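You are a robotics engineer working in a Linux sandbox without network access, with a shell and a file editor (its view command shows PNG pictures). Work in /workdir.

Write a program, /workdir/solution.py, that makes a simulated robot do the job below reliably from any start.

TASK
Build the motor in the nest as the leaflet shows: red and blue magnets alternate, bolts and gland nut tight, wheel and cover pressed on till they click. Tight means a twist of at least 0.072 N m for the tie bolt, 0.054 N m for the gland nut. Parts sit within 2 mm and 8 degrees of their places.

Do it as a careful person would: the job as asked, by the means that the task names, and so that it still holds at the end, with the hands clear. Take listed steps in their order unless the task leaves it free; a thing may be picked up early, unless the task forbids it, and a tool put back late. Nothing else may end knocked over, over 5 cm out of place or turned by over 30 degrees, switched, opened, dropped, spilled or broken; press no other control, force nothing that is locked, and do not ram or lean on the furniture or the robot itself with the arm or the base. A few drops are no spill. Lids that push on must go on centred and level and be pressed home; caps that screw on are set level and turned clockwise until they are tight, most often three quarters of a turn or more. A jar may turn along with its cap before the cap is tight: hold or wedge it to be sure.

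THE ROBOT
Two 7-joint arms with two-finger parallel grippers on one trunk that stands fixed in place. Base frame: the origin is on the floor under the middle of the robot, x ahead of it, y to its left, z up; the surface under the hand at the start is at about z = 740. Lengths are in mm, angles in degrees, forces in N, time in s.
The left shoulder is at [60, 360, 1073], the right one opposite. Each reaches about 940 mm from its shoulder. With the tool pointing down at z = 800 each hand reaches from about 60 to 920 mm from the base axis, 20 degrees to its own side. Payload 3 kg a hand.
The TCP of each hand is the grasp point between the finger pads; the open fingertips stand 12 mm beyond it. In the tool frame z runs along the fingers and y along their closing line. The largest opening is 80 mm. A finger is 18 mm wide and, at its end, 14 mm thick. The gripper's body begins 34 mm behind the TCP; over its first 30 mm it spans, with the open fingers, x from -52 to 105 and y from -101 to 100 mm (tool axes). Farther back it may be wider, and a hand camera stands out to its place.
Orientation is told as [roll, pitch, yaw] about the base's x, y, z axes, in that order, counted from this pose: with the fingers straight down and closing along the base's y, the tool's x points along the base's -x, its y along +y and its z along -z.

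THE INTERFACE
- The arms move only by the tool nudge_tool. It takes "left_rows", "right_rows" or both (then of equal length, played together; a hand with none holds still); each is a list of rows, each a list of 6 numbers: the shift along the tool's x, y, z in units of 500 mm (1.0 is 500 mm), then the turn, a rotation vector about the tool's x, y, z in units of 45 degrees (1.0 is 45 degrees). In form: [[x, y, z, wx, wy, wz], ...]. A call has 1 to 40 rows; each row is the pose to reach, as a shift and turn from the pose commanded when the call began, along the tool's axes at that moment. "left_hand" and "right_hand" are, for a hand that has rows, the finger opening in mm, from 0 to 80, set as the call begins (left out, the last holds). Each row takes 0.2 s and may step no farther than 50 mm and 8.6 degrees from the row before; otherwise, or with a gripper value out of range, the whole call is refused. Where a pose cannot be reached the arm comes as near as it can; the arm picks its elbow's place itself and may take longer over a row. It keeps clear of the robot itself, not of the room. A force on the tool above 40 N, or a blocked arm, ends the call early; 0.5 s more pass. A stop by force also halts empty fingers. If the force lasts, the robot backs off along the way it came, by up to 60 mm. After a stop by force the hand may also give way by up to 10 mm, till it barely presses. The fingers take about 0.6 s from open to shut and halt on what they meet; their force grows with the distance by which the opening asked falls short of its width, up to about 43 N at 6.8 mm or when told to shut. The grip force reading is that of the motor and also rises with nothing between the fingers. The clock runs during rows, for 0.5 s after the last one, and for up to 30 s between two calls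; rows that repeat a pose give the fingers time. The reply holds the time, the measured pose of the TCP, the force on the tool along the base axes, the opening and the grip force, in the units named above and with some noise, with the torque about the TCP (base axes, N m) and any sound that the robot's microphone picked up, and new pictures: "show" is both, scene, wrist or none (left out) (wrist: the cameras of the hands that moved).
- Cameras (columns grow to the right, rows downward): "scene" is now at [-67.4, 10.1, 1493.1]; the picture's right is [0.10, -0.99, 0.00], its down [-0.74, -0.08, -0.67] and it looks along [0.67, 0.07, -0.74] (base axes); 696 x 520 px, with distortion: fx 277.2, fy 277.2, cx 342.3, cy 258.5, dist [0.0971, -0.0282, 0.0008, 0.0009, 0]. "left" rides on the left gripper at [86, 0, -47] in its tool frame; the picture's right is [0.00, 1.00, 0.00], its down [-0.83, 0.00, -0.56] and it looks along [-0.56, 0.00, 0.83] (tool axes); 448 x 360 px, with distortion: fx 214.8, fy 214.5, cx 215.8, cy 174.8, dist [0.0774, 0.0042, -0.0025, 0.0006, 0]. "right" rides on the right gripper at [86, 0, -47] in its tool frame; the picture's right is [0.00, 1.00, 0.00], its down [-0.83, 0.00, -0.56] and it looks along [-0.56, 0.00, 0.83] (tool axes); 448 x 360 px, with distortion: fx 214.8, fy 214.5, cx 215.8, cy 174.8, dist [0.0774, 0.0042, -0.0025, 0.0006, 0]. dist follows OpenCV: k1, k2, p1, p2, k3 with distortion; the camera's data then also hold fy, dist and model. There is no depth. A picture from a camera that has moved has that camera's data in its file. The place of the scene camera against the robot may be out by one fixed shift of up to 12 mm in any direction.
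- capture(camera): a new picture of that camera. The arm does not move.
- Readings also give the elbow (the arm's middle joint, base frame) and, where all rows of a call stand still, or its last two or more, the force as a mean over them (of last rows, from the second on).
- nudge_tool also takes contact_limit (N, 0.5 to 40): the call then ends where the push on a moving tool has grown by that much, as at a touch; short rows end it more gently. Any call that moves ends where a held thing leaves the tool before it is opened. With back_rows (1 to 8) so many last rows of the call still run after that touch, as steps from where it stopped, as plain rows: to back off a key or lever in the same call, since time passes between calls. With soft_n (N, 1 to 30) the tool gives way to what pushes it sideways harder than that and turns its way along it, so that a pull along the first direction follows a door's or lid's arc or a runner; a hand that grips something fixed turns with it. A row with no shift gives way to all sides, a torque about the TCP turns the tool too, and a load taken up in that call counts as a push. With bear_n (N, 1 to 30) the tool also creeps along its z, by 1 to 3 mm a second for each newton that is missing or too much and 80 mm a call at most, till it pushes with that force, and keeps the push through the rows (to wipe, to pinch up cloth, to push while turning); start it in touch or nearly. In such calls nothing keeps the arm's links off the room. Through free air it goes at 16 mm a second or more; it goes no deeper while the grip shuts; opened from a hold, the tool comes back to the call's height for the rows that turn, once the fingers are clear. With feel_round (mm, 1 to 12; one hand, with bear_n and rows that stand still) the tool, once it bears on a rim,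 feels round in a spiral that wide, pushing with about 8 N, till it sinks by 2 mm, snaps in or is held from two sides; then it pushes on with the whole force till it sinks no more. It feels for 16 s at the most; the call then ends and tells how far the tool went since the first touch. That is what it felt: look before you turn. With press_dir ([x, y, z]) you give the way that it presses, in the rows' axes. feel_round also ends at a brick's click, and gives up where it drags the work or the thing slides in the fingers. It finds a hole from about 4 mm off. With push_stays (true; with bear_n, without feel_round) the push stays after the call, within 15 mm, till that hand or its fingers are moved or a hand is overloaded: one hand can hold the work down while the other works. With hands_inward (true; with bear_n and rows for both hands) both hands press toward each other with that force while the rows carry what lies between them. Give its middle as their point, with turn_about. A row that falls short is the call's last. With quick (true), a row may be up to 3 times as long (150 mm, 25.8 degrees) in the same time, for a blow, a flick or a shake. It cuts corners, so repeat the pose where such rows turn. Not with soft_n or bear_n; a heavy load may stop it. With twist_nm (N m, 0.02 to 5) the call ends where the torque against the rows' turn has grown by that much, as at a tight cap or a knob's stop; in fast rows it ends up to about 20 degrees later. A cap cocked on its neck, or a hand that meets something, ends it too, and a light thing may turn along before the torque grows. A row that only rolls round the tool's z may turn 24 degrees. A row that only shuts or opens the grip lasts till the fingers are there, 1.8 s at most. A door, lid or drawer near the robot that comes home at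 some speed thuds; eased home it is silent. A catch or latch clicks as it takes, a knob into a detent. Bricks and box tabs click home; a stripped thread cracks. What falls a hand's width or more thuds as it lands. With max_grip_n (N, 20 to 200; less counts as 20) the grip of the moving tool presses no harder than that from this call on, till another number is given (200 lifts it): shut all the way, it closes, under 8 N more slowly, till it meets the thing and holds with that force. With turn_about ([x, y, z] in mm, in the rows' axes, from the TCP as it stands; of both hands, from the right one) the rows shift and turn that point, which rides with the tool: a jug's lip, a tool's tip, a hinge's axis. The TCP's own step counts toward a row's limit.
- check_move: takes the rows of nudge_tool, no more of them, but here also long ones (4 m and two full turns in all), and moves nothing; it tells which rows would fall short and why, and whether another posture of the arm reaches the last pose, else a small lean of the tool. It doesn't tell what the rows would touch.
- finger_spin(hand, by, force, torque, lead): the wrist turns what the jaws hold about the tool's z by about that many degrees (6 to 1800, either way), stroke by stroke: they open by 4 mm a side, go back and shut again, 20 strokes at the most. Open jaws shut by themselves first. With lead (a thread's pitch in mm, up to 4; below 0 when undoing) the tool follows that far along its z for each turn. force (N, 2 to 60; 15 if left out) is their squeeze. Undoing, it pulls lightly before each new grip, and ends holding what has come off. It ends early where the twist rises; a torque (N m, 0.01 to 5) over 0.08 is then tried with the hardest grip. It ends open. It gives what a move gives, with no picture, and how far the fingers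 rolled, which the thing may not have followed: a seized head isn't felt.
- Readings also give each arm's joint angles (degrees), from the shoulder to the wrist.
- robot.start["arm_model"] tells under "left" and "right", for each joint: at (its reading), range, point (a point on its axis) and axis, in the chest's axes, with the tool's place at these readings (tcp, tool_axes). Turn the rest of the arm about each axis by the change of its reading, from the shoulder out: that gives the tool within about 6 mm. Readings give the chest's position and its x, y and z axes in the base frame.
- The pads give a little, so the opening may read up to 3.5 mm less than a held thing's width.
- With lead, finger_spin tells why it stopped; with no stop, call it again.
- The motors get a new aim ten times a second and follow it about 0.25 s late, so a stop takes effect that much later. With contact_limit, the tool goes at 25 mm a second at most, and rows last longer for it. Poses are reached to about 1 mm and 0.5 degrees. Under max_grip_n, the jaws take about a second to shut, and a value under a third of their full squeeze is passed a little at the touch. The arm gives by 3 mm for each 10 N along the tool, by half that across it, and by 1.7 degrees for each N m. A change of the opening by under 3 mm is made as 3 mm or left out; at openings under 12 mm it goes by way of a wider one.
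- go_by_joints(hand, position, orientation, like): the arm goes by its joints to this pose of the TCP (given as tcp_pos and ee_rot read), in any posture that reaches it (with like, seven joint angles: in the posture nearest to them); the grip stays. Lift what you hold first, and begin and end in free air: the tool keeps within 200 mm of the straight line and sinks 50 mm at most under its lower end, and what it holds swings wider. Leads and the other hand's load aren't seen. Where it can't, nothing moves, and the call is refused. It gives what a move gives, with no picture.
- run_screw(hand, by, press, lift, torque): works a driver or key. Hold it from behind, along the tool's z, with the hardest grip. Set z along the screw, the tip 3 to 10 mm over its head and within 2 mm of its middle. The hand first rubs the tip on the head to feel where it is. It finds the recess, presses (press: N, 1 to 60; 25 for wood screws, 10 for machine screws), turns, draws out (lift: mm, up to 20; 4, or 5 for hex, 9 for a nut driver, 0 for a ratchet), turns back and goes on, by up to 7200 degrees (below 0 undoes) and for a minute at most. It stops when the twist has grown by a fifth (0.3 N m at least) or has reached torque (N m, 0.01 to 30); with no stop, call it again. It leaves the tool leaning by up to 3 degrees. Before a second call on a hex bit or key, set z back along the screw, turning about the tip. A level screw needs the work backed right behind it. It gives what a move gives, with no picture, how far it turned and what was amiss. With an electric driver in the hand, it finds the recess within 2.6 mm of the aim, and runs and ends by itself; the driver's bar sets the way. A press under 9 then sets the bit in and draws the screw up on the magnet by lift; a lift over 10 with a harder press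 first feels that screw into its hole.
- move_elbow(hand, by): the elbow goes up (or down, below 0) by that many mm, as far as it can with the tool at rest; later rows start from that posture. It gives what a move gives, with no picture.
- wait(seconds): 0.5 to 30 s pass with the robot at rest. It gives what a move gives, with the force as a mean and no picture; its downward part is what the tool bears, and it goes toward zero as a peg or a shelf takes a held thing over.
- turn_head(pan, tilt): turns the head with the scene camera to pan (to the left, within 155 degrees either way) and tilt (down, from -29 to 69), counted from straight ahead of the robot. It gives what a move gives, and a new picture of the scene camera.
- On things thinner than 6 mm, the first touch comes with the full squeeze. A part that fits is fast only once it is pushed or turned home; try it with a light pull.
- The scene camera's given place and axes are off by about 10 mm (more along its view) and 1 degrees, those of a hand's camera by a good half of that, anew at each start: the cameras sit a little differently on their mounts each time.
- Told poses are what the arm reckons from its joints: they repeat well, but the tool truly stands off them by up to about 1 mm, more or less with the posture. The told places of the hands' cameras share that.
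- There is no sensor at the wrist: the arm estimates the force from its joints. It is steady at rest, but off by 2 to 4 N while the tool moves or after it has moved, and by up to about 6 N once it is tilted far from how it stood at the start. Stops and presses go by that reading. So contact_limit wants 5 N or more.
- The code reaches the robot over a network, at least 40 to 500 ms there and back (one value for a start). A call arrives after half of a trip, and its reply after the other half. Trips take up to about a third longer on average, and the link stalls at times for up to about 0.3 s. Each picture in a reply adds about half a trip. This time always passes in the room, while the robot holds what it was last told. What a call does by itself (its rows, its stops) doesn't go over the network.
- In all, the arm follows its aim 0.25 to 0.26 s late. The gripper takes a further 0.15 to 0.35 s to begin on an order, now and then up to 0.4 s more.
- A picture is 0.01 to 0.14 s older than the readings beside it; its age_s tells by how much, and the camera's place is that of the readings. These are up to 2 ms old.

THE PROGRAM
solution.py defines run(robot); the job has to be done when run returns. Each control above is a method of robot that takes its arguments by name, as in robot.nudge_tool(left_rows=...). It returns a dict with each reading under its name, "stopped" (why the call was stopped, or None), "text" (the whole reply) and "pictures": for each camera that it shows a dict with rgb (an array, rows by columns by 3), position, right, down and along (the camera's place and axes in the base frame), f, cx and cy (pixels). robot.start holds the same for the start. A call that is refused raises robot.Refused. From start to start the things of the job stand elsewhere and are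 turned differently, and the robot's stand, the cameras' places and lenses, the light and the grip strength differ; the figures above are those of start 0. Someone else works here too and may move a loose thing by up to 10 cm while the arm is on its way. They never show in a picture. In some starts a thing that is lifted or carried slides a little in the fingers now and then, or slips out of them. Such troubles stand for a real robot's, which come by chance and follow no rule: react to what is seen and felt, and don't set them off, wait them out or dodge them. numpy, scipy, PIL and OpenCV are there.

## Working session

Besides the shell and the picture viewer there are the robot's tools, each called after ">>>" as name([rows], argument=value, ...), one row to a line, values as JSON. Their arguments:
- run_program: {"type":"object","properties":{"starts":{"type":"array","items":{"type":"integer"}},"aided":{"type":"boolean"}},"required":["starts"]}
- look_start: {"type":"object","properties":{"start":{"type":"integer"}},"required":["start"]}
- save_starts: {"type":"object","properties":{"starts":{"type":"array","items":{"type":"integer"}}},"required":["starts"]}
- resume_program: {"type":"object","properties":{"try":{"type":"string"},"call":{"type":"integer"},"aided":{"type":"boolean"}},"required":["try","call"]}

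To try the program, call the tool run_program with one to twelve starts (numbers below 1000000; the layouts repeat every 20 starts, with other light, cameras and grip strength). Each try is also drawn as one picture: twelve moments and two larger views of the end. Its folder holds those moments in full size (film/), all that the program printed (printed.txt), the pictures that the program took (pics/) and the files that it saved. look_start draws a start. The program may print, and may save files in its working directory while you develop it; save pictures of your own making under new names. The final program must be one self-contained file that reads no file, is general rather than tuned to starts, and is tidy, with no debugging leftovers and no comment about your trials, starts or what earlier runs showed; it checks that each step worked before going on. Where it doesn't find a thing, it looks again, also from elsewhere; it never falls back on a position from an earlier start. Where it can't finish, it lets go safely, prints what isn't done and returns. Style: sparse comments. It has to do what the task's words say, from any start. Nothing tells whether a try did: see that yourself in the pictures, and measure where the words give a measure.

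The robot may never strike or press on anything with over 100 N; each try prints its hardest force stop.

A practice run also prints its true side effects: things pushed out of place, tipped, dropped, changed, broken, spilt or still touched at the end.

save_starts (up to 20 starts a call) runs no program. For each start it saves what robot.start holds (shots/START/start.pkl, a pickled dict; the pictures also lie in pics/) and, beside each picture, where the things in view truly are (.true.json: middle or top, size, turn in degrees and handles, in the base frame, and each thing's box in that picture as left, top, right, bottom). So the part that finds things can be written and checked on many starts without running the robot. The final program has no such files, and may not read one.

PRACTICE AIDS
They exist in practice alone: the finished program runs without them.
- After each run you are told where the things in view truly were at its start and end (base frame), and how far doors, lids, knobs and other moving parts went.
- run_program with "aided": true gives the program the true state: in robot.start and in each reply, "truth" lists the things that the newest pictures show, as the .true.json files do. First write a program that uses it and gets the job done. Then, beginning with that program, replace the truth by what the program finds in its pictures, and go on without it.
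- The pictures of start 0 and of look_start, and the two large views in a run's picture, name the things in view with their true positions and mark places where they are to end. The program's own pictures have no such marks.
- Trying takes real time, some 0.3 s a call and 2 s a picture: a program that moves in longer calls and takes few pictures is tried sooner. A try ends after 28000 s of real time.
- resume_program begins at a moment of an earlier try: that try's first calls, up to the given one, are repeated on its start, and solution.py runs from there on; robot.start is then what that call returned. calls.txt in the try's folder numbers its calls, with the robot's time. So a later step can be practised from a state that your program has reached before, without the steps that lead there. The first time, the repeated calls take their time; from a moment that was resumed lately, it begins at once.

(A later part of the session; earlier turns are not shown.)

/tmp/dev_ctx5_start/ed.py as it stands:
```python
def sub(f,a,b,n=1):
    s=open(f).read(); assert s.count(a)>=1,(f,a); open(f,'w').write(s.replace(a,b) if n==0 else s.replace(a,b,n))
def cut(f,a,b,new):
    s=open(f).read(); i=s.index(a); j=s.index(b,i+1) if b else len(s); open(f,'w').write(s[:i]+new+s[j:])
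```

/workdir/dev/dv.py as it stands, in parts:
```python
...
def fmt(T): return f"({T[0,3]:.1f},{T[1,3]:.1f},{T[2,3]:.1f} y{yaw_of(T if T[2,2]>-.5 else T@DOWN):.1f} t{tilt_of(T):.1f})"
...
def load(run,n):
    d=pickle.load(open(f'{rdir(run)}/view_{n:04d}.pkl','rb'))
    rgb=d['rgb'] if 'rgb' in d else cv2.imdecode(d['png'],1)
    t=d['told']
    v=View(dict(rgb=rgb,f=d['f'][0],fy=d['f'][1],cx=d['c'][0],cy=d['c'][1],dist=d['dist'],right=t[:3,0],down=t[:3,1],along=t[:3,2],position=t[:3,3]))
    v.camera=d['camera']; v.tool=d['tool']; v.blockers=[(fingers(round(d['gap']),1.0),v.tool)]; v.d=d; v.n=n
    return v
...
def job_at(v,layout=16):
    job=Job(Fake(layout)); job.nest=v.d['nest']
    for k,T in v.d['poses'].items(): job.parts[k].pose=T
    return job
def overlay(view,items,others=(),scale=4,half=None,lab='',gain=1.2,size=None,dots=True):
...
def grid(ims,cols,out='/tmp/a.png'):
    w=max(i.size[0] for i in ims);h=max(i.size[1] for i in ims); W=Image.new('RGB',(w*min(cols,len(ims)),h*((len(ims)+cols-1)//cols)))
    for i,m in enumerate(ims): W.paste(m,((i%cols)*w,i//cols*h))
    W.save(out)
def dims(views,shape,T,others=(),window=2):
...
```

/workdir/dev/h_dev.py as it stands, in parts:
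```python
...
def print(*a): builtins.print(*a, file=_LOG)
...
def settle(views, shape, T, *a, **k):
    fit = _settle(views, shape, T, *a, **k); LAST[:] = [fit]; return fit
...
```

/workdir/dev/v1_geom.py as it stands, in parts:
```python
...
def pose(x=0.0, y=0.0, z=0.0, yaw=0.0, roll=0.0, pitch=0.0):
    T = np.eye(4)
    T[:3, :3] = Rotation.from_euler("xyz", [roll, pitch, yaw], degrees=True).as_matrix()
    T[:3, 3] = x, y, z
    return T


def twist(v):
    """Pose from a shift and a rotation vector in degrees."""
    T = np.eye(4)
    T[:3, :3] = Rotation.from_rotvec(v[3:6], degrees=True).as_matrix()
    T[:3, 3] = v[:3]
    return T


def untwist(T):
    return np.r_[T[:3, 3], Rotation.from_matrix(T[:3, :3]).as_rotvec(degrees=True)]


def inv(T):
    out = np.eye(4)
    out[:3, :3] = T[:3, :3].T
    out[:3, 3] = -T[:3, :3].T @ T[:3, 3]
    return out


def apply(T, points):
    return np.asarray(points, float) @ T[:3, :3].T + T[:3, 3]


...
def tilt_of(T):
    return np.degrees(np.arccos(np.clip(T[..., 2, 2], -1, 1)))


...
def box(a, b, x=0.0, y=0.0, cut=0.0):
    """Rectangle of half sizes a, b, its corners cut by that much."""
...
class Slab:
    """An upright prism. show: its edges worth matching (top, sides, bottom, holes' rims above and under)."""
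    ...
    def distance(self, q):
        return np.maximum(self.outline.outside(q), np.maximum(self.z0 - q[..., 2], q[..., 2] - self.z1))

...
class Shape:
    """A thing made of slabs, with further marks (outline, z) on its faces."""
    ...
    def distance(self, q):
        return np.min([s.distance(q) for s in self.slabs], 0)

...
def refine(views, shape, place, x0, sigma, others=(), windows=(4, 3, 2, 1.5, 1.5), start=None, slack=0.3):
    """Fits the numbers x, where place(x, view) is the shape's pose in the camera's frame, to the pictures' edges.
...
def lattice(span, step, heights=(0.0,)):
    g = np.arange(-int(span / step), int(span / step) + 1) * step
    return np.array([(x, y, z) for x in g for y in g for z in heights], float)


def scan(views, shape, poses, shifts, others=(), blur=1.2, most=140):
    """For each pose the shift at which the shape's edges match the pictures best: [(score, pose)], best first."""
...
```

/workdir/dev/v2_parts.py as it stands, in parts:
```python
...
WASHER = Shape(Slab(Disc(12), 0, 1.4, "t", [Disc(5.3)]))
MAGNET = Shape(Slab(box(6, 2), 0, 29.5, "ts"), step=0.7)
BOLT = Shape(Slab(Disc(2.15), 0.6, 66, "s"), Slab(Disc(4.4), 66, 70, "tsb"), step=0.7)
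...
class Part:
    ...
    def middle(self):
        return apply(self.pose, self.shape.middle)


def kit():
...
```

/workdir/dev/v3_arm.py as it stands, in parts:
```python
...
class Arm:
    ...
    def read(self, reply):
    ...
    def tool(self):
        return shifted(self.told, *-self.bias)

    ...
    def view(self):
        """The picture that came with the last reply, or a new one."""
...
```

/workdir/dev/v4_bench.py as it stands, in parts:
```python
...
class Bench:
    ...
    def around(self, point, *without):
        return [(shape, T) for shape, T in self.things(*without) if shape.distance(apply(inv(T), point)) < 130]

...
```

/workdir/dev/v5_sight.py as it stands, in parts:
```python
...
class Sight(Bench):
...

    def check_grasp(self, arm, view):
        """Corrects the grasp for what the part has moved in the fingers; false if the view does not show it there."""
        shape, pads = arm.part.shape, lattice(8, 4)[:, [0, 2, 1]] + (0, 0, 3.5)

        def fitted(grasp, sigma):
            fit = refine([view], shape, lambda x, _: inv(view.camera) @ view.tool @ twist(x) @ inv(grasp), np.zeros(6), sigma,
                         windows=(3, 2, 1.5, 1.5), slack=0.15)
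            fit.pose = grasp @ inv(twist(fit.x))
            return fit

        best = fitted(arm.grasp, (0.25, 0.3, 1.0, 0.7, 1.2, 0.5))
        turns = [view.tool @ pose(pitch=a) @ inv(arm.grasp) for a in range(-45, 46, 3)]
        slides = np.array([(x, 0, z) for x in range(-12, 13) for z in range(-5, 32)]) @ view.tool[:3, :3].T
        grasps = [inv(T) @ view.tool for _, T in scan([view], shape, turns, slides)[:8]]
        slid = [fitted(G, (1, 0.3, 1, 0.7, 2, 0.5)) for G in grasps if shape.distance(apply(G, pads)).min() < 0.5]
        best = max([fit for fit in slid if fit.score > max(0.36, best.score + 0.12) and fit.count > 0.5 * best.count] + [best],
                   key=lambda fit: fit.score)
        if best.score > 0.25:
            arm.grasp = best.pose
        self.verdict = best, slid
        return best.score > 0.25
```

View /tmp/a.png

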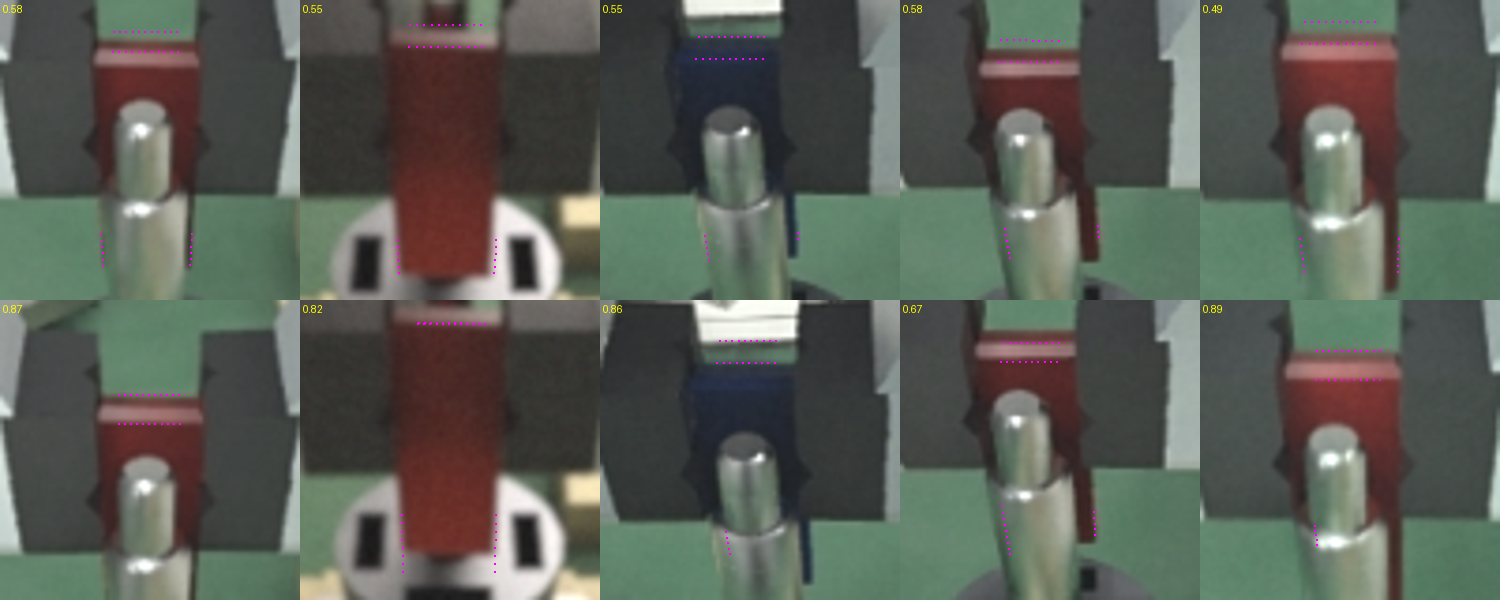

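```bash
cd /workdir/dev; cat > /tmp/e3.py <<'EOF'
exec(open('/workdir/dev/dv.py').read())
import re,sys
parts=kit()
TRUE_NAME = {"flange": "flange", "rotor": "rotor", "stator": "stator", "shield": "shield", "wheel": "wheel", "cover": "cover", "gland nut": "nut", "hall board": "board", "balance ring": "ring", "washer": "washer"}
def tn(name): return TRUE_NAME.get(name) or [w for w in ('bearing', 'magnet', 'bolt', 'driver') if w in name][0]
for d in sorted(glob.glob('/workdir/runs/'+sys.argv[1]+'_*')):
    run=os.path.basename(d); L=open(d+'/log.txt').read().splitlines(); out=[]; fresh=False
    for l in L:
        if 'gripped' in l and 'well' not in l: fresh=True
        m=re.search(r'in hand v(\d+) (\S+) (\S+)',l)
        if m and fresh:
            fresh=False
            D=pickle.load(open(f'{d}/view_{int(m[1]):04d}.pkl','rb')); p=parts[D['part']]; P=D['tool']@inv(D['grasp']); mid=apply(P,p.shape.middle)
            ts=sorted([t for t in D['truth'] if t['name'].endswith(tn(p.name))],key=lambda t:np.linalg.norm(t['centre']-mid))
            if ts: t=ts[0]; e=t['centre']-mid; out.append(f"{p.name[:3]}{p.name[-1]}:{np.hypot(*e[:2]):.0f},{e[2]:.0f},t{t['tilt']}"+('S' if m[3]=='SLID' else ''))
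    print(run,' '.join(out))
EOF
python3 /tmp/e3.py 028; python3 /tmp/e3.py 027; grep -h -v '^  \|^==\|^##' ../runs/028_*/log.txt | cut -c1-110 | sed 's/[0-9]//g' | sort | uniq -c | sort -rn | head -30
```

```text
028_start240 flae:1,-0,t1 frog:0,1,t1 rotr:1,0,t0 mag1:1,-0,t0S mag1:3,0,t6S
028_start241 flae:0,-0,t0 frog:1,1,t2 rotr:1,-1,t0 mag1:1,-0,t1 mag2:1,-0,t1S mag3:0,1,t0S
028_start242 flae:1,0,t0 frog:1,0,t1 rotr:1,-1,t0 rotr:0,-1,t0 mag1:1,0,t1 mag2:1,1,t1 mag3:0,1,t1S mag3:1,-1,t1S
028_start243 flae:1,0,t0 frog:1,1,t0 rotr:1,0,t0 mag1:1,-0,t0S mag1:1,0,t178S mag1:2,1,t7S
028_start244 flae:1,0,t0 frog:1,2,t0S rotr:0,-1,t0 mag1:1,1,t1S mag1:0,-1,t0S
028_start245 flae:0,1,t0 frog:1,1,t1 rotr:1,-1,t0 mag1:1,1,t0S mag1:1,0,t176S
028_start246 flae:1,-0,t1 frog:1,1,t0 rotr:1,-1,t1 mag1:0,0,t1S mag1:3,0,t174 mag1:0,1,t180S
028_start247 flae:1,-1,t1 frog:0,-3,t3S rotr:0,-0,t0 mag1:0,-1,t1 mag2:1,1,t0 mag3:0,-0,t0S
028_start248 flae:1,0,t0 frog:1,1,t0 rotr:1,-1,t0 mag1:2,0,t0S mag1:3,0,t168S mag1:2,1,t1S
028_start249 flae:0,0,t0 frog:0,0,t1 rotr:0,-1,t0 mag1:0,-1,t0S
028_start251 flae:1,-1,t1 frog:1,1,t1S rotr:0,-0,t0 mag1:1,-0,t0S mag2:1,-0,t0S mag2:1,0,t1S
028_start36 flae:0,0,t0 frog:1,1,t0 rotr:1,0,t0 mag1:0,0,t0S
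027_start220 flae:0,-0,t0 frog:1,1,t0 rotr:0,-1,t0 mag1:1,-1,t1
027_start221 flae:0,-0,t0 frog:0,0,t0 rotr:1,-0,t0 mag1:1,0,t0
027_start222 flae:1,-1,t0 frog:1,1,t0 rotr:1,1,t0 mag1:1,0,t0
027_start223 flae:1,0,t0 frog:0,0,t0 rotr:0,-0,t0 mag1:1,0,t0 mag2:1,0,t0
027_start224 flae:1,0,t0 frog:0,0,t1 rotr:1,-1,t0 mag1:0,0,t0
027_start225 flae:2,0,t1 frog:1,0,t0 rotr:28,-23,t28
027_start226 flae:1,-0,t1 frog:1,0,t0 rotr:1,-0,t0 mag1:1,1,t0
027_start230 flae:0,-0,t1 frog:0,1,t1 rotr:0,-0,t0 mag1:0,0,t1 mag2:0,1,t1 mag3:0,-0,t1
027_start231 flae:1,-0,t1 frog:1,1,t2 rotr:1,-0,t0 mag1:1,0,t1 mag2:0,-1,t1
027_start36 flae:1,0,t0 frog:1,1,t0 rotr:0,0,t0 mag1:1,1,t0 mag2:0,0,t1 mag3:0,-0,t0
     26 there is no room to set the magnet  down
     11 the magnet  does not sit in its place
     10 the magnet  did not go in
      8 the left arm was stopped on its way (fell short)
      7 the fingers were stopped short of the magnet 
      6 the right arm was stopped on its way (fell short)
      6 Traceback (most recent call last):
      6 RuntimeError: dev time limit
      5 the magnet  does not show its colour
      2 the magnet  is not where it was
      1 there is no slot left for the magnet 
      1 the rotor does not sit in its place
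      1 calibrated right [-. -. -. -.  .  .] bias [ . -.  .] (.,.,. y-. t.)
      1 calibrated right [-. -. -. -.  .  . ] bias [ . -.  .] (.,-.,. y. t.)
      1 calibrated right [-. -.  . -.  .  .] bias [ .  -.  .] (.,.,. y. t.)
      1 calibrated right [-. -.  .  .  . -.] bias [. . .] (.,.,. y. t.)
      1 calibrated right [-. -.  -. -.  . -.] bias [. . .] (.,.,. y. t.)
      1 calibrated right [-. -.   -.  .   . -.] bias [-. -.  . ] (.,-.,. y. t.)
      1 calibrated right [-.  .  .  .  .  .] bias [. . .] (.,.,. y. t.)
      1 calibrated right [-.  .   . -.  .  .] bias [. . .] (.,.,. y. t.)
      1 calibrated right [-.   .  -.  -.   .   .] bias [ . -.  .] (.,-.,. y. t
      1 calibrated right [ . -.   . -. -.  .] bias [-.  .  . ] (.,-.,. y. t.)
      1 calibrated right [ .  .  . -. -. -.] bias [. . .] (.,.,. y-. t.)
      1 calibrated right [ .  -.  . -. -.  .] bias [-.  .  .] (.,.,. y. t.)
      1 calibrated left [-.  . -. -.  . -.] bias [ . -. -.] (.,-.,. y. t.)
      1 calibrated left [-.  .  . -. -. -. ] bias [. . .] (.,.,. y-. t.)
      1 calibrated left [-.  .  . -.  .   .] bias [-.   -. -.] (.,.,. y. t.)
      1 calibrated left [-.  .  .  .  . -.] bias [-.  . -.] (.,-.,. y. t.)
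      1 calibrated left [-.  .  -.  .  . -.] bias [-. -. -.] (.,.,. y. t.)
      1 calibrated left [ . -.  -. -.   . -.] bias [-.  . -.] (.,.,. y. t.)
```

```bash
cd /workdir/dev; grep -B4 -A8 'rotor does not sit' ../runs/028_start242/log.txt | cut -c1-200; for s in 241 245 251; do echo "=========== $s"; sed -n '/== fit magnet [123]/,$p' ../runs/028_start$s/log.txt | grep -v 'confirm.*True\|redness' | cut -c1-170 | tail -32; done
```

```text
   [108 ] row 1 (left): touch
   lowered to 40.3 (-0.7,-0.3,52.3 y0.0 t0.1) force [ 0.8  0.6 -3.6]
   [109 ] the left tool went since the first touch: [-1.9, 1.1, -0.8]
   inspect v112 False 0.76 [-0.6  -0.42  0.28 -0.16  0.   13.03] | rival 0.77 (-0.6,-0.5,12.4 y13.0 t0.1) TRUE[-1, 0, 69] z12..127 y105 t0 | base None
the rotor does not sit in its place
   confirm v115 True 0.69 [-0.17  0.06 -0.21 -0.11 -0.07 -0.82] (-0.7,0.4,11.8 y15.2 t0.3) TRUE[-1, 0, 69] z12..127 y105 t0
   confirm v116 True 0.57 [ 0.28  0.61 -0.33  0.23 -0.09 -0.1 ] (0.7,0.2,11.5 y15.1 t0.2) TRUE[-1, 0, 69] z12..127 y105 t0
   confirm v116 True 0.55 [-0.77 -0.48  0.96 -0.07  0.32 -0.73] (-0.8,-0.2,12.8 y14.5 t0.4) TRUE[-1, 0, 69] z12..127 y105 t0
   gripped right (0.2,0.1,93.9 y15.0 t180.0) lean 0 cost 3 gap 9.0 j [27. 47. -3. 81.  2. 52. -6.]
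   in hand v120 0.52 0.54 [-0.06 -0.21  0.31 -0.1  -0.38 -0.03] load (0.5,-0.3,61.0 y0.1 t0.2) TRUE[0, -1, 118] z60..176 y90 t0
   lowered to 0.3 (0.0,-0.3,12.3 y-0.4 t0.2) force [0.1 0.6 1.9]
   inspect v125 True 0.56 [-0.19 -0.29  0.4   0.26  0.23  0.01] | rival 0.56 (-0.5,-0.1,12.6 y0.1 t0.4) TRUE[0, 0, 69] z12..127 y90 t0 | base None
## state 125 t=453 ok
=========== 241
   in hand v152 0.79 SLID [-0.12  0.06 -0.08 -0.16  0.48 -0.03] load (16.7,-0.1,93.0 y89.8 t9.7) TRUE[12, 0, 113] z98..127 y0 t0
   in hand v153 0.59 0 [ 0.    0.05  0.08 -0.1   0.01 -0.02] load (11.3,0.1,98.1 y89.5 t0.3) TRUE[3, 1, 117] z102..131 y-1 t9
   [155 ] row 1 (left): touch
   lowered to 12.9 (12.4,-0.1,85.9 y89.5 t0.4) force [2.1 1.7 0.8]
   [156 ] the left tool went since the first touch: [1.9, 1.4, -6.3] | row 4 (left): it sank and bears again, or is held from two sides
   in hand v158 0.57 0.63 [-0.01 -0.03 -0.04  0.1  -0.08 -0.  ] load (11.9,-0.1,97.5 y89.6 t0.6) TRUE[4, 1, 116] z101..131 y0 t12
   [160 ] row 1 (left): touch
   lowered to 12.1 (12.3,1.7,85.1 y89.5 t0.2) force [ 2.7  0.2 -0.9]
   [161 ] the left tool went since the first touch: [7.0, 0.2, -8.2]
   inspect v164 False 0.0 [0. 0. 0. 0. 0. 0.] | rival 0.94 (11.8,1.8,61.9 y91.4 t0.3) TRUE[12, 2, 74] z59..88 y2 t0 | base (0.4,0.1,13.1 y1.8 t0.4)
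the magnet 3 does not sit in its place
   recognise v190 2 0.62 (-46.9,-7.6,6.0 y69.7 t90.0) TRUE[0, 13, 74] z59..88 y-87 t0
   FOUND magnet 3 (-46.9,-7.6,6.0 y69.7 t90.0) TRUE[0, 13, 74] z59..88 y-87 t0
   confirm v195 False 0.18 [ 0.5  -0.13  0.02  0.    0.01  0.03] (-53.4,-14.7,6.0 y69.7 t90.0) 
the magnet 3 does not show its colour
   recognise v218 9 0.59 (-42.9,18.0,12.0 y-90.3 t90.0) 
   FOUND magnet 3 (-42.9,18.0,12.0 y-90.3 t90.0) 
   confirm v223 False 0.0 [0. 0. 0. 0. 0. 0.] (-38.9,17.0,12.0 y-90.3 t90.0) TRUE[0, 13, 74] z59..88 y-87 t0
the magnet 3 does not show its colour
   FOUND magnet 3 (12.3,0.7,59.0 y91.8 t0.4) TRUE[12, 2, 74] z59..88 y2 t0
   inspect v231 False 0.0 [0. 0. 0. 0. 0. 0.] | rival 0.74 (9.1,4.4,63.9 y92.0 t7.6) TRUE[12, 2, 74] z59..88 y2 t0 | base (0.6,0.3,13.3 y2.2 t0.3)
the magnet 3 does not sit in its place
the magnet 3 does not show its colour
there is no slot left for the magnet 3
   confirm v235 False 0.0 [0. 0. 0. 0. 0. 0.] (4.7,-4.4,93.2 y-87.4 t172.4) TRUE[12, 2, 74] z59..88 y2 t0
the magnet 3 is not where it was
   recognise v259 6 0.62 (-44.1,-12.7,4.4 y82.7 t55.3) 
   FOUND magnet 3 (-44.1,-12.7,4.4 y82.7 t55.3) 
the magnet 3 does not show its colour
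## state 264 t=880 FAILED
== withdraw  t=880
## state 266 t=885 ok
=========== 245
   HANDED False
   ASIDE (-139.6,3.5,0.3 y-0.1 t67.4)
the magnet 1 did not go in
   recognise v133 385 0.75 (-139.1,26.0,5.3 y7.1 t91.3) TRUE[-139, 11, 2] z0..4 y-90 t90
   FOUND magnet 1 (-139.1,26.0,5.3 y7.1 t91.3) TRUE[-139, 11, 2] z0..4 y-90 t90
   confirm v141 False 0.02 [ 0.08 -0.15  0.01 -0.    0.    0.01] (-140.0,29.6,5.3 y7.9 t91.4) 
the magnet 1 is not where it was
   recognise v148 403 0.69 (-114.2,91.6,5.3 y2.4 t90.9) TRUE[-115, 77, 2] z0..4 y28 t90
   FOUND magnet 1 (-114.2,91.6,5.3 y2.4 t90.9) TRUE[-115, 77, 2] z0..4 y28 t90
   gripped left (-0.0,-9.0,30.1 y-90.0 t89.9) lean 4 cost 32 gap 10.9 j [ 32.  35.  -3. 124.  -3.  18. -58.]
   held v159 0.86 [ 0.39 -5.18 -0.01 -4.62 -0.12 -0.52] leans 45.0 47.0 (-273.9,-10.4,64.6 y-18.6 t42.1) TRUE[-274, -20, 76] z63..89 y61 t134
   gripped right (0.0,0.2,27.2 y90.0 t179.9) lean 42 cost 25 gap 11.4 j [ 158.  -36. -116.  138.  111.    3. -152.]
   HANDED (-273.9,-10.5,64.6 y-18.8 t42.0)
   in hand v171 0.84 SLID [-0.11  0.   -0.08 -0.03  0.3   0.01] load (-0.5,36.4,95.8 y-0.4 t26.7) TRUE[-1, 14, 113] z98..128 y87 t176
   [172 ] right hand out of reach, approached as far as the arm can: row 6 (row 6: joint 1 at its end (1 is at the shoulder); short by 3.0 mm and 7.0 degrees)
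the right arm was stopped on its way (fell short)
   [173 ] right hand out of reach, approached as far as the arm can: row 2 (row 2: joint 1 at its end (1 is at the shoulder); short by 2.0 mm and 7.0 degrees)
the right arm was stopped on its way (fell short)
   [174 ] right hand out of reach, approached as far as the arm can: row 2 (row 2: joint 1 at its end (1 is at the shoulder); short by 2.0 mm and 7.0 degrees)
the right arm was stopped on its way (fell short)
   [175 ] right hand out of reach, approached as far as the arm can: row 2 (row 2: joint 1 at its end (1 is at the shoulder); short by 2.0 mm and 7.0 degrees)
the right arm was stopped on its way (fell short)
   [176 ] right hand out of reach, approached as far as the arm can: row 2 (row 2: joint 1 at its end (1 is at the shoulder); short by 2.0 mm and 7.0 degrees)
the right arm was stopped on its way (fell short)
   [177 ] right hand out of reach, approached as far as the arm can: row 2 (row 2: joint 1 at its end (1 is at the shoulder); short by 2.0 mm and 7.0 degrees)
the right arm was stopped on its way (fell short)
## state 177 t=592 FAILED
== withdraw  t=592
there is no room to set the magnet 1 down
there is no room to set the magnet 1 down
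there is no room to set the magnet 1 down
## state 177 t=592 FAILED
=========== 251
   lowered to 13.2 (0.7,-12.3,86.4 y0.4 t0.2) force [-1.1  0.5  1. ]
   [188 ] the left tool went since the first touch: [1.3, -1.6, -1.1]
   in hand v190 0.86 SLID [ 0.1   0.14  0.25 -0.28  0.26  0.02] load (-0.3,-1.3,98.0 y1.4 t42.1) TRUE[-1, -6, 112] z97..127 y-89 t3
   HANDED False
   [192 ] row 3 (left): touch
   ASIDE (-73.0,166.4,2.6 y60.0 t90.0)
the magnet 2 did not go in
   gripped left (0.0,-11.3,30.4 y-90.0 t90.2) lean 0 cost 26 gap 10.9 j [ -1.  33.   5. 127.  -7.  20. -20.]
   held v202 0.89 [ 0.37 -0.21 -0.02 -0.83 -0.21 -0.12] leans 45.0 47.0 (-273.7,-158.3,66.3 y-18.9 t46.4) TRUE[-274, -170, 77] z64..89 y-115 t47
   gripped right (0.0,0.0,26.6 y90.0 t179.9) lean 46 cost 33 gap 11.2 j [  84.   21.  -43.  146.  116.   46. -133.]
   HANDED (-273.5,-158.4,66.3 y-18.9 t46.3)
   in hand v214 0.82 SLID [-0.15  0.04 -0.37 -0.09 -0.12 -0.01] load (-0.3,-3.8,96.2 y0.5 t11.9) TRUE[0, -13, 112] z97..127 y-89 t1
   HANDED False
there is no room to set the magnet 2 down
   HANDED False
there is no room to set the magnet 2 down
   HANDED False
there is no room to set the magnet 2 down
   HANDED False
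there is no room to set the magnet 2 down
   HANDED False
there is no room to set the magnet 2 down
   HANDED False
there is no room to set the magnet 2 down
   HANDED False
there is no room to set the magnet 2 down
## state 214 t=794 FAILED
== withdraw  t=794
there is no room to set the magnet 2 down
there is no room to set the magnet 2 down
there is no room to set the magnet 2 down
## state 214 t=794 FAILED
```

```bash
cd /workdir/dev; cat > /tmp/e4.py <<'EOF'
exec(open('/workdir/dev/dv.py').read())
M2=Shape(Slab(box(6,2),1,28,"tsb"),Slab(box(5,1),0,29,"tb"),step=.7)
ims=[]
for run,ns,name in (('028_start36',(106,107,108),'magnet 1'),('028_start247',(128,129,130),'magnet 3'),('028_start36',(159,160),'magnet 1'),('028_start240',(131,132),'magnet 1')):
    vs=[load(run,n) for n in ns]; job=job_at(vs[-1]); p=job.parts[name]; others=job.around(p.middle,p)
    T=p.pose
    if tilt_of(T)>30: 
        T=pose(*p.middle[:2],742,yaw=np.degrees(np.arctan2(T[1,2],T[0,2])))@pose(pitch=90)@pose(yaw=90)@pose(z=-14.5)
    f=settle(vs,M2,T,(1.5,1.5,.5,.6,.6,3),others); print(run,f.score,f.x,fmt(inv(job.nest)@f.pose)); dims(vs,M2,f.pose,others,1.5)
    for v in vs[-2:]: ims+= [overlay(v,[(M2,f.pose)],others,size=380,dots=d) for d in (True,False)]
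grid(ims,4)
EOF
OMP_NUM_THREADS=1 python3 /tmp/e4.py
```

```text
028_start36 0.6772422107377513 [ 0.2  -0.16  0.23 -0.24  0.03  1.14] (-49.7,-116.3,4.3 y1.5 t0.3)
   curve 0 r~3.9 z~28.0 n=108 dr=-0.01 dz=+0.26 w=0.90 fit=0.55
   curve 2 r~2.6 z~29.0 n=78 dr=+0.26 dz=+0.38 w=0.69 fit=0.30
   curve 4 r~6.3 z~19.3 n=96 dr=+0.14 dz=+0.00 w=0.92 fit=0.58
028_start247 0.720673160023163 [ 0.49  0.08  0.67  0.11  0.16 -0.49] (-50.3,-187.8,4.6 y-0.4 t0.3)
   curve 0 r~3.9 z~28.0 n=108 dr=+0.11 dz=-0.01 w=0.87 fit=0.67
   curve 2 r~2.6 z~29.0 n=78 dr=+0.22 dz=+0.07 w=0.60 fit=0.39
   curve 4 r~6.3 z~19.3 n=96 dr=-0.08 dz=-0.00 w=0.95 fit=0.59
028_start36 0.7276409876583899 [ 0.25  0.49 -0.05 -0.36  0.01 -0.22] (-8.0,63.8,2.0 y179.6 t90.4)
   curve 0 r~3.9 z~28.0 n=55 dr=+0.10 dz=+0.07 w=0.75 fit=0.47
   curve 1 r~4.0 z~1.0 n=39 dr=+0.20 dz=-0.13 w=0.54 fit=0.51
   curve 2 r~2.7 z~29.0 n=40 dr=+0.25 dz=+0.12 w=0.80 fit=0.67
   curve 3 r~2.8 z~0.0 n=14 dr=+0.04 dz=-0.34 w=0.94 fit=0.86
   curve 4 r~6.3 z~14.6 n=100 dr=+0.09 dz=-0.00 w=0.94 fit=0.80
028_start240 0.5547162383778617 [-0.27  0.79  0.56 -0.34 -0.39  2.3 ] (-90.4,106.9,2.7 y-121.7 t90.5)
   curve 0 r~3.9 z~28.0 n=54 dr=-0.10 dz=+0.32 w=0.57 fit=0.36
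   curve 1 r~4.0 z~1.0 n=38 dr=+0.35 dz=+0.28 w=0.56 fit=0.43
   curve 2 r~2.7 z~29.0 n=40 dr=+0.05 dz=+0.02 w=0.76 fit=0.53
   curve 3 r~2.6 z~0.0 n=26 dr=-0.06 dz=-0.69 w=0.88 fit=0.77
   curve 4 r~6.3 z~14.6 n=100 dr=+0.37 dz=+0.00 w=0.71 fit=0.56
```

View /tmp/a.png

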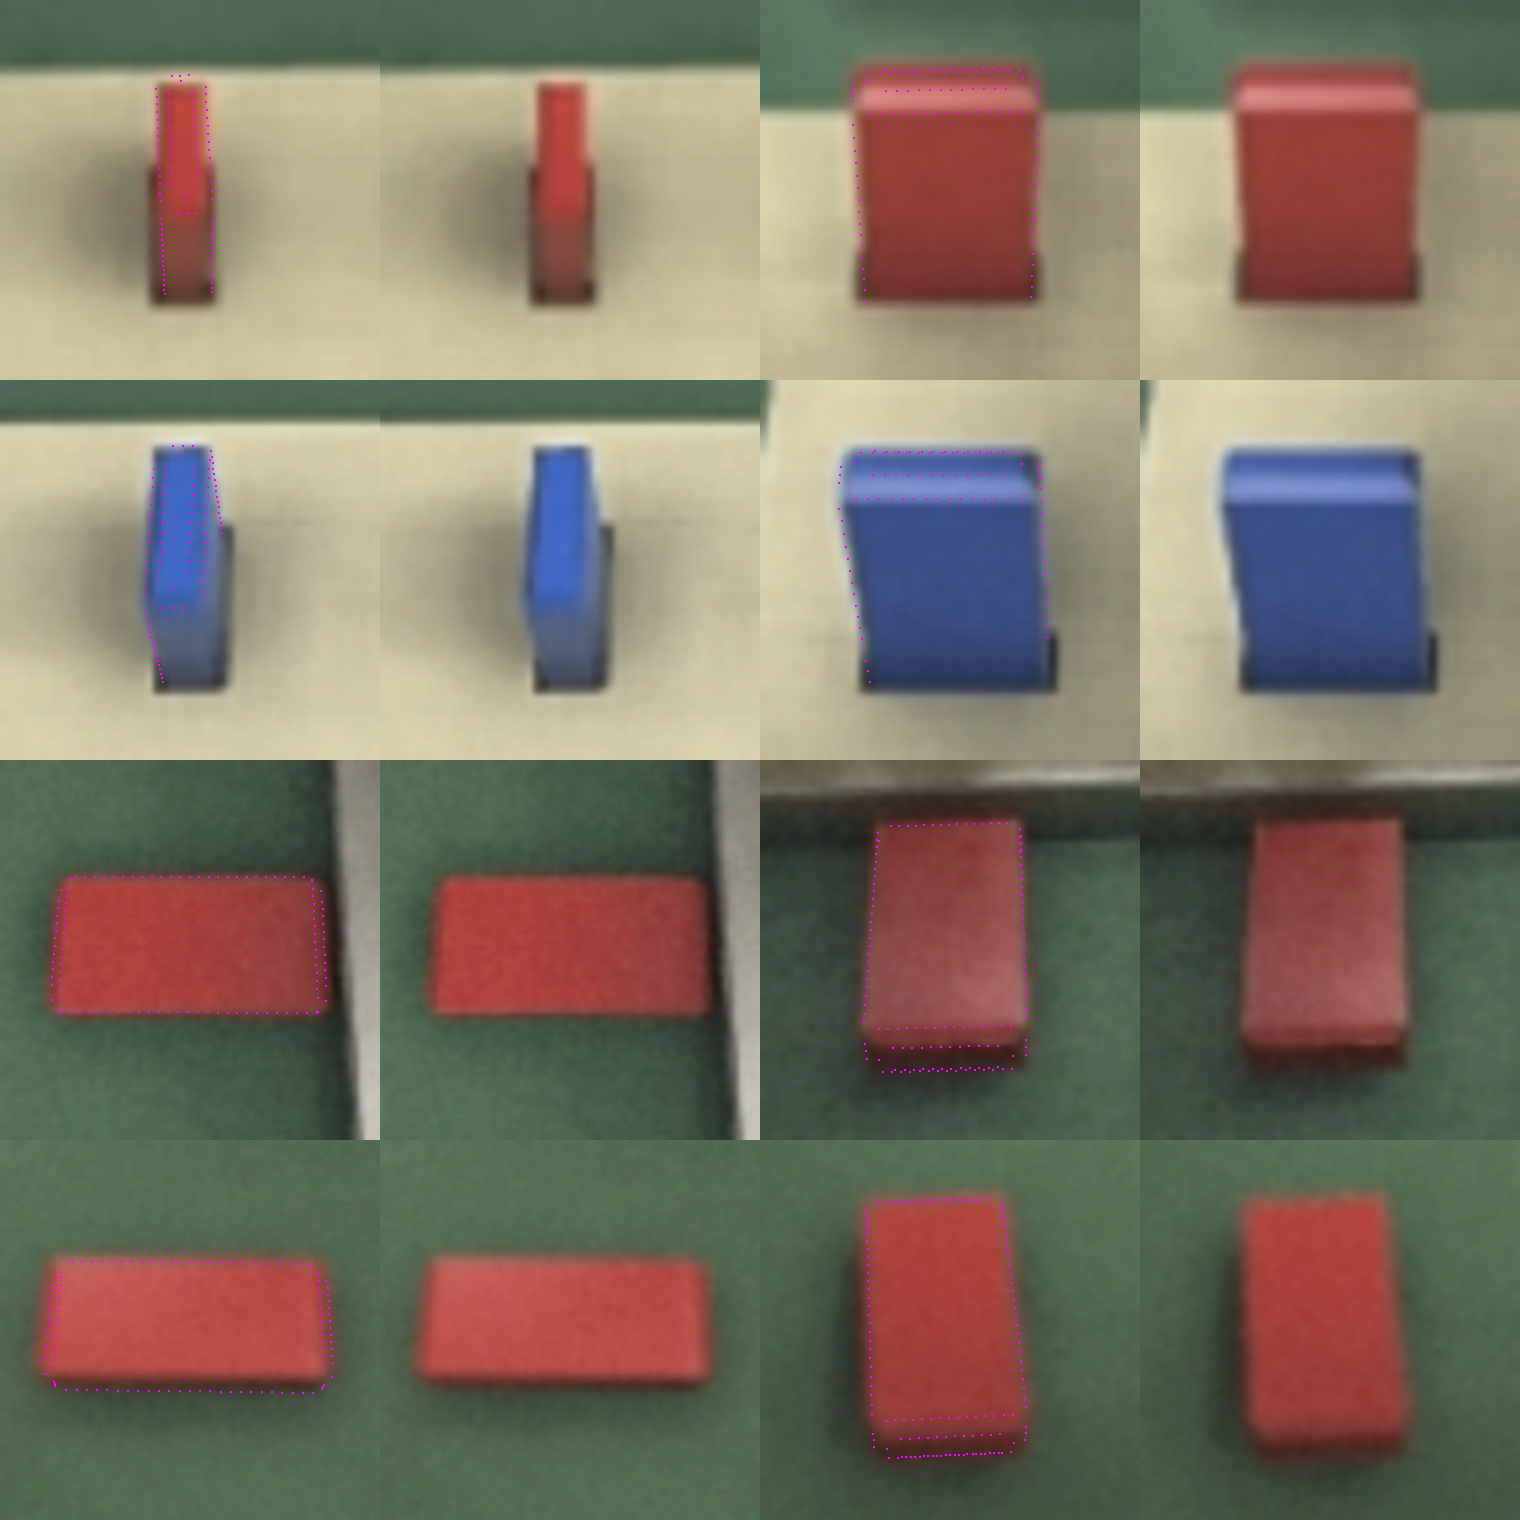

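```bash
cd /workdir/dev; python3 - <<'EOF'
from ed import *
sub('v1_geom.py','MAGNET = Shape(Slab(box(6, 2), 0, 29.5, "ts"), step=0.7)','MAGNET = Shape(Slab(box(6, 2), 1.2, 28.4, "tsb"), Slab(box(5.2, 1.2), 0, 29.6, "tb"), step=0.7)',1) if 'MAGNET = ' in open('v1_geom.py').read() else sub('v2_parts.py','MAGNET = Shape(Slab(box(6, 2), 0, 29.5, "ts"), step=0.7)','MAGNET = Shape(Slab(box(6, 2), 1.2, 28.4, "tsb"), Slab(box(5.2, 1.2), 0, 29.6, "tb"), step=0.7)')
cut('v5_sight.py','    def check_grasp(',None,'''    def check_grasp(self, arm, view, doubt=False):
        """Corrects the grasp for what the part has moved in the fingers; false if the view does not show it there."""
        shape, others = arm.part.shape, self.around(arm.load[:3, 3])

        def fitted(grasp, sigma):
            fit = refine([view], shape, lambda x, _: inv(view.camera) @ view.tool @ twist(x) @ inv(grasp), np.zeros(6), sigma,
                         others, (3, 2, 1.5, 1.5), slack=0.15)
            fit.pose = grasp @ inv(twist(fit.x))
            return fit

        fits = [fitted(arm.grasp, (0.25, 0.3, 1.0, 0.7, 1.2, 0.5))]
        if doubt or fits[0].score < 0.4:
            turns = [view.tool @ pose(pitch=a) @ inv(arm.grasp) for a in range(-45, 46, 3)]
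            grasps, pads = [], lattice(8, 4)[:, [0, 2, 1]] + (0, 0, 3.5)
            for poses, aside, most in ((turns, 12, 6), (turns[15:16], 1, 1)):
                slides = np.array([(x, 0, z) for x in range(-aside, aside + 1) for z in range(-5, 32)]) @ view.tool[:3, :3].T
                grasps += [inv(T) @ view.tool for _, T in scan([view], shape, poses, slides, others)[:most]]
            fits += [fitted(G, (1, 0.3, 1, 0.7, 2, 0.5)) for G in grasps if shape.distance(apply(G, pads)).min() < 0.5]

        def worth(fit):
            moved = untwist(inv(arm.grasp) @ fit.pose)
            price = 0.07 * (fit is not fits[0]) + 0.006 * abs(moved[0]) + 0.002 * abs(moved[4])
            return fit.score * min(1, fit.count / max(1, fits[0].count)) ** 0.5 - price

        best = max(fits, key=worth)
        if worth(best) > 0.25:
            arm.grasp = best.pose
        self.verdict = best, fits[1:]
        return arm.grasp is best.pose
''')
EOF
cat > /tmp/e5.py <<'EOF'
exec(open('/workdir/dev/dv.py').read())
import re,sys,collections
class A: pass
res=collections.defaultdict(list)
for d in sorted(glob.glob('/workdir/runs/'+sys.argv[1]+'_*'))[::int(sys.argv[2])]:
    run=os.path.basename(d); L=open(d+'/log.txt').read().splitlines(); fresh=False; seen=set()
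    for l in L:
        if 'gripped' in l and 'well' not in l: fresh=True
        m=re.search(r'in hand v(\d+) (\S+) (\S+)',l)
        if m and fresh:
            fresh=False
            v=load(run,int(m[1])); name=v.d['part']
            if name in seen or not re.search(sys.argv[3],name): continue
            seen.add(name); job=job_at(v); a=A(); a.part=job.parts[name]; G=v.d['grasp']
            row=[]
            for k,(dx,dz,dp) in enumerate(((0,0,0),(0,0,0),(0,3,0),(0,7,0),(0,0,8),(0,4,-15))):
                a.grasp=G@inv(inv(pose(dx,0,dz,pitch=dp)))  # the believed grasp: the part truly sits lower
                a.load=v.tool@inv(a.grasp)
                ok=job.check_grasp(a,v,k==1); f,sl=job.verdict
                if k==0: G=a.grasp
                tip=np.linalg.norm(apply(inv(a.grasp),np.zeros(3))[:2]-apply(inv(G),np.zeros(3))[:2]); e=untwist(inv(G)@a.grasp)
                row.append(f"{'S' if f in sl else 'n'}{'' if ok else '!'}{f.score:.2f} {tip:.0f},{e[2]:.0f},{e[4]:.0f}")
            res[name.rstrip(' 1234')].append(f'{run[-3:]} '+' | '.join(f'{r:16}' for r in row))
for k,r in res.items(): print(k); print('\n'.join(r))
EOF
OMP_NUM_THREADS=1 python3 /tmp/e5.py 028 2 .
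```

```text
flange
240 n0.54 0,0,0      | n0.55 0,-0,0     | S0.56 1,-0,0     | S0.56 1,-0,0     | S0.57 2,-1,1     | S0.56 1,-0,0    
242 n0.62 0,0,0      | n0.62 0,0,-0     | S0.62 0,0,-0     | S0.62 0,0,-0     | S0.62 0,0,-0     | S0.62 0,0,-0    
244 n0.67 0,0,0      | n0.67 0,-0,0     | S0.68 0,-0,0     | S0.68 0,-0,0     | S0.68 0,-0,0     | S0.68 0,-0,0    
246 n0.73 0,0,0      | n0.73 0,-0,-0    | S0.73 0,-0,0     | S0.73 0,-0,0     | S0.73 0,-0,-0    | S0.73 0,-0,0    
248 n0.59 0,0,0      | n0.60 0,-0,0     | S0.61 0,-0,0     | S0.61 0,-0,0     | S0.61 0,-0,-0    | S0.61 0,-0,0    
251 n0.65 0,0,0      | n0.65 0,-0,0     | S0.66 0,-0,0     | S0.66 0,-0,0     | S0.65 0,-0,0     | S!0.82 3,4,-15  
front bearing
240 n0.63 0,0,0      | n0.64 0,-0,0     | S0.71 3,-2,2     | S0.90 7,16,-24   | n0.45 2,0,7      | S0.71 3,-2,2    
242 n0.67 0,0,0      | n0.67 0,-0,0     | S0.75 4,-2,2     | S0.75 3,-2,2     | n0.53 2,0,7      | S0.75 3,-2,2    
244 S0.73 0,0,0      | n0.73 0,-0,-0    | S0.73 0,-0,0     | S0.73 0,-0,0     | n0.49 2,-0,7     | S0.73 0,-0,0    
246 n0.69 0,0,0      | n0.72 0,0,0      | S0.79 4,-2,3     | S0.79 3,-2,3     | n0.56 2,0,7      | S0.79 4,-2,3    
248 n0.66 0,0,0      | n0.66 0,-0,0     | S0.71 3,-2,-1    | S0.70 2,-1,-2    | n0.47 2,0,7      | S0.70 2,-1,-2   
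251 n0.50 0,0,0      | n0.64 0,0,2      | S0.68 3,-1,4     | S0.67 4,-2,4     | n0.50 2,0,7      | S0.68 3,-1,4    
rotor
240 n0.50 0,0,0      | n0.50 1,0,1      | n0.46 1,3,-1     | S0.52 3,-0,2     | S0.52 3,-0,2     | S0.51 3,-2,0    
242 n0.70 0,0,0      | n0.70 0,0,0      | n0.55 3,2,-2     | n0.41 1,7,-1     | n0.42 10,-1,6    | S0.70 1,0,0     
244 n0.60 0,0,0      | n0.59 1,0,0      | n0.51 3,3,-2     | S0.58 1,-1,0     | S0.58 2,-1,1     | S0.58 2,-1,1    
246 n0.62 0,0,0      | n0.63 1,0,0      | n0.48 2,3,-1     | S0.64 1,-1,-0    | n0.42 10,-1,6    | S0.63 2,-1,0    
248 n0.53 0,0,0      | n0.53 0,-0,0     | S0.53 0,-0,0     | S0.53 0,-0,0     | S0.55 0,-2,-1    | S0.55 0,-2,-1   
251 n0.63 0,0,0      | n0.64 0,-0,0     | n0.50 2,3,-1     | S0.62 1,-1,-0    | S0.64 2,0,1      | S0.62 1,-1,-0   
magnet
240 n0.63 0,0,0      | n0.64 0,-0,0     | S0.64 0,-0,-0    | S0.64 0,-0,-0    | n0.45 4,0,8      | S0.49 6,-1,-28  
242 n0.52 0,0,0      | S0.84 1,1,-1     | S0.84 1,1,-1     | S0.82 1,1,-3     | n0.60 4,0,8      | S0.85 5,-1,-0   
242 n0.54 0,0,0      | S0.80 1,1,-2     | S0.80 1,1,-2     | S0.80 1,1,-2     | S0.60 2,-1,6     | S0.80 1,1,-2    
242 n0.62 0,0,0      | n0.62 0,0,-0     | n0.41 0,3,0      | S0.62 0,-0,-0    | n0.51 4,0,8      | S0.83 2,0,-24   
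244 n0.80 0,0,0      | n0.80 0,-0,-0    | S0.81 0,-0,-0    | S0.81 0,-0,-0    | n0.66 4,0,8      | S0.86 13,-6,6   
246 n0.76 0,0,0      | n0.76 0,-0,-0    | S0.77 0,-0,-1    | S0.77 0,-0,-1    | n0.57 4,0,8      | S0.77 11,-5,3   
248 n0.78 0,0,0      | n0.79 0,0,-0     | S0.79 0,-0,-0    | S0.79 0,-0,-0    | n0.62 4,0,8      | S0.79 6,-3,0    
251 n0.72 0,0,0      | n0.73 0,-0,-0    | S0.73 0,-0,-0    | S0.73 0,-0,-0    | n0.44 4,0,8      | n0.47 6,4,-15   
251 n0.66 0,0,0      | n0.66 0,0,0      | S0.66 0,-0,0     | S0.66 0,-0,0     | n0.60 4,0,8      | S0.44 6,0,-15   
```

```bash
cd /workdir/dev; cat > /tmp/e6.py <<'EOF'
exec(open('/workdir/dev/dv.py').read())
import re,sys
ims=[]
for d in sorted(glob.glob('/workdir/runs/'+sys.argv[1]+'_*'))[::int(sys.argv[2])]:
    run=os.path.basename(d); L=open(d+'/log.txt').read().split('== ')
    for s in L:
        if re.match(r'\w+ '+sys.argv[3],s):
            ns=sorted(set(int(x) for x in re.findall(r'confirm v(\d+)',s)))[:2]; h=int(re.findall(r'in hand v(\d+)',s)[0])
            vs=[load(run,n) for n in ns]; job=job_at(vs[-1]); p=job.parts[sys.argv[3]]; others=job.around(p.middle,p)
            f=settle(vs,p.shape,p.pose,(1.5,1.5,.3,.6,.6,3),others); print(run,'pick',round(f.score,2)); dims(vs,p.shape,f.pose,others,1.5)
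            v=load(run,h); T=v.tool@inv(v.d['grasp']); print('  hand'); dims([v],p.shape,T,(),2)
            ims+=[overlay(vs[-1],[(p.shape,f.pose)],others,size=380),overlay(v,[(p.shape,T)],size=380)]
            break
grid(ims,4)
EOF
OMP_NUM_THREADS=1 python3 /tmp/e6.py 028 3 'front bearing'
```

```text
028_start240 pick 0.69
   curve 0 r~10.7 z~8.0 n=112 dr=-0.03 dz=-0.12 w=0.94 fit=0.60
   curve 1 r~6.9 z~8.0 n=72 dr=+0.20 dz=+0.03 w=0.97 fit=0.76
   curve 2 r~4.9 z~8.0 n=48 dr=+0.00 dz=-0.14 w=0.93 fit=0.72
   curve 3 r~12.8 z~8.0 n=128 dr=+0.13 dz=-0.01 w=0.71 fit=0.39
   curve 4 r~12.8 z~0.0 n=62 dr=+0.00 dz=+0.88 w=0.50 fit=0.34
  hand
   curve 0 r~10.7 z~8.0 n=56 dr=-0.10 dz=+0.43 w=0.97 fit=0.35
   curve 1 r~6.9 z~8.0 n=36 dr=+0.16 dz=+0.35 w=0.96 fit=0.35
   curve 2 r~4.9 z~8.0 n=24 dr=-0.42 dz=+0.36 w=0.79 fit=0.54
   curve 3 r~12.8 z~8.0 n=40 dr=+0.04 dz=+0.16 w=0.79 fit=0.28
   curve 4 r~12.8 z~0.0 n=22 dr=-0.30 dz=+0.82 w=0.74 fit=0.59
028_start243 pick 0.66
   curve 0 r~10.7 z~8.0 n=112 dr=+0.04 dz=-0.38 w=0.98 fit=0.55
   curve 1 r~6.9 z~8.0 n=72 dr=+0.23 dz=-0.14 w=0.97 fit=0.67
   curve 2 r~4.9 z~8.0 n=48 dr=-0.07 dz=-0.20 w=0.95 fit=0.64
   curve 3 r~12.8 z~8.0 n=128 dr=+0.18 dz=-0.06 w=0.73 fit=0.37
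   curve 4 r~12.8 z~0.0 n=62 dr=-0.37 dz=+0.08 w=0.58 fit=0.31
  hand
   curve 0 r~10.7 z~8.0 n=56 dr=-0.19 dz=+0.25 w=0.99 fit=0.38
   curve 1 r~6.9 z~8.0 n=36 dr=+0.56 dz=+0.27 w=0.99 fit=0.42
   curve 2 r~4.9 z~8.0 n=24 dr=-0.09 dz=+0.30 w=0.97 fit=0.36
   curve 3 r~12.8 z~8.0 n=42 dr=+0.32 dz=+0.30 w=0.96 fit=0.42
   curve 4 r~12.8 z~0.0 n=21 dr=-0.10 dz=+0.28 w=0.84 fit=0.30
028_start246 pick 0.72
   curve 0 r~10.7 z~8.0 n=112 dr=-0.06 dz=-0.24 w=0.95 fit=0.50
   curve 1 r~6.9 z~8.0 n=72 dr=+0.12 dz=-0.19 w=0.99 fit=0.59
   curve 2 r~4.9 z~8.0 n=48 dr=+0.17 dz=-0.20 w=0.98 fit=0.58
   curve 3 r~12.8 z~8.0 n=128 dr=+0.07 dz=-0.18 w=0.92 fit=0.47
   curve 4 r~12.8 z~0.0 n=64 dr=-0.33 dz=+0.11 w=0.82 fit=0.57
  hand
   curve 0 r~10.7 z~8.0 n=48 dr=-0.11 dz=+0.79 w=0.96 fit=0.71
   curve 1 r~6.9 z~8.0 n=36 dr=-0.14 dz=+0.50 w=0.93 fit=0.37
   curve 2 r~4.9 z~8.0 n=24 dr=+0.40 dz=+0.25 w=0.96 fit=0.32
   curve 3 r~12.8 z~8.0 n=38 dr=-0.26 dz=+0.42 w=0.89 fit=0.65
   curve 4 r~12.8 z~0.0 n=21 dr=-0.21 dz=+0.15 w=0.42 fit=0.09
028_start249 pick 0.77
   curve 0 r~10.7 z~8.0 n=112 dr=+0.06 dz=-0.00 w=0.98 fit=0.62
   curve 1 r~6.9 z~8.0 n=72 dr=+0.20 dz=-0.13 w=0.98 fit=0.75
   curve 2 r~4.9 z~8.0 n=48 dr=+0.10 dz=-0.07 w=0.97 fit=0.76
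   curve 3 r~12.8 z~8.0 n=128 dr=+0.19 dz=-0.09 w=0.87 fit=0.53
   curve 4 r~12.8 z~0.0 n=64 dr=-0.09 dz=+0.53 w=0.65 fit=0.51
  hand
   curve 0 r~10.7 z~8.0 n=56 dr=-0.20 dz=-0.37 w=0.98 fit=0.48
   curve 1 r~6.9 z~8.0 n=36 dr=-0.23 dz=+0.30 w=0.98 fit=0.59
   curve 2 r~4.9 z~8.0 n=24 dr=-0.15 dz=-0.14 w=0.95 fit=0.68
   curve 3 r~12.8 z~8.0 n=40 dr=+0.37 dz=-0.04 w=0.90 fit=0.56
   curve 4 r~12.8 z~0.0 n=22 dr=-0.07 dz=+0.54 w=0.93 fit=0.82
```

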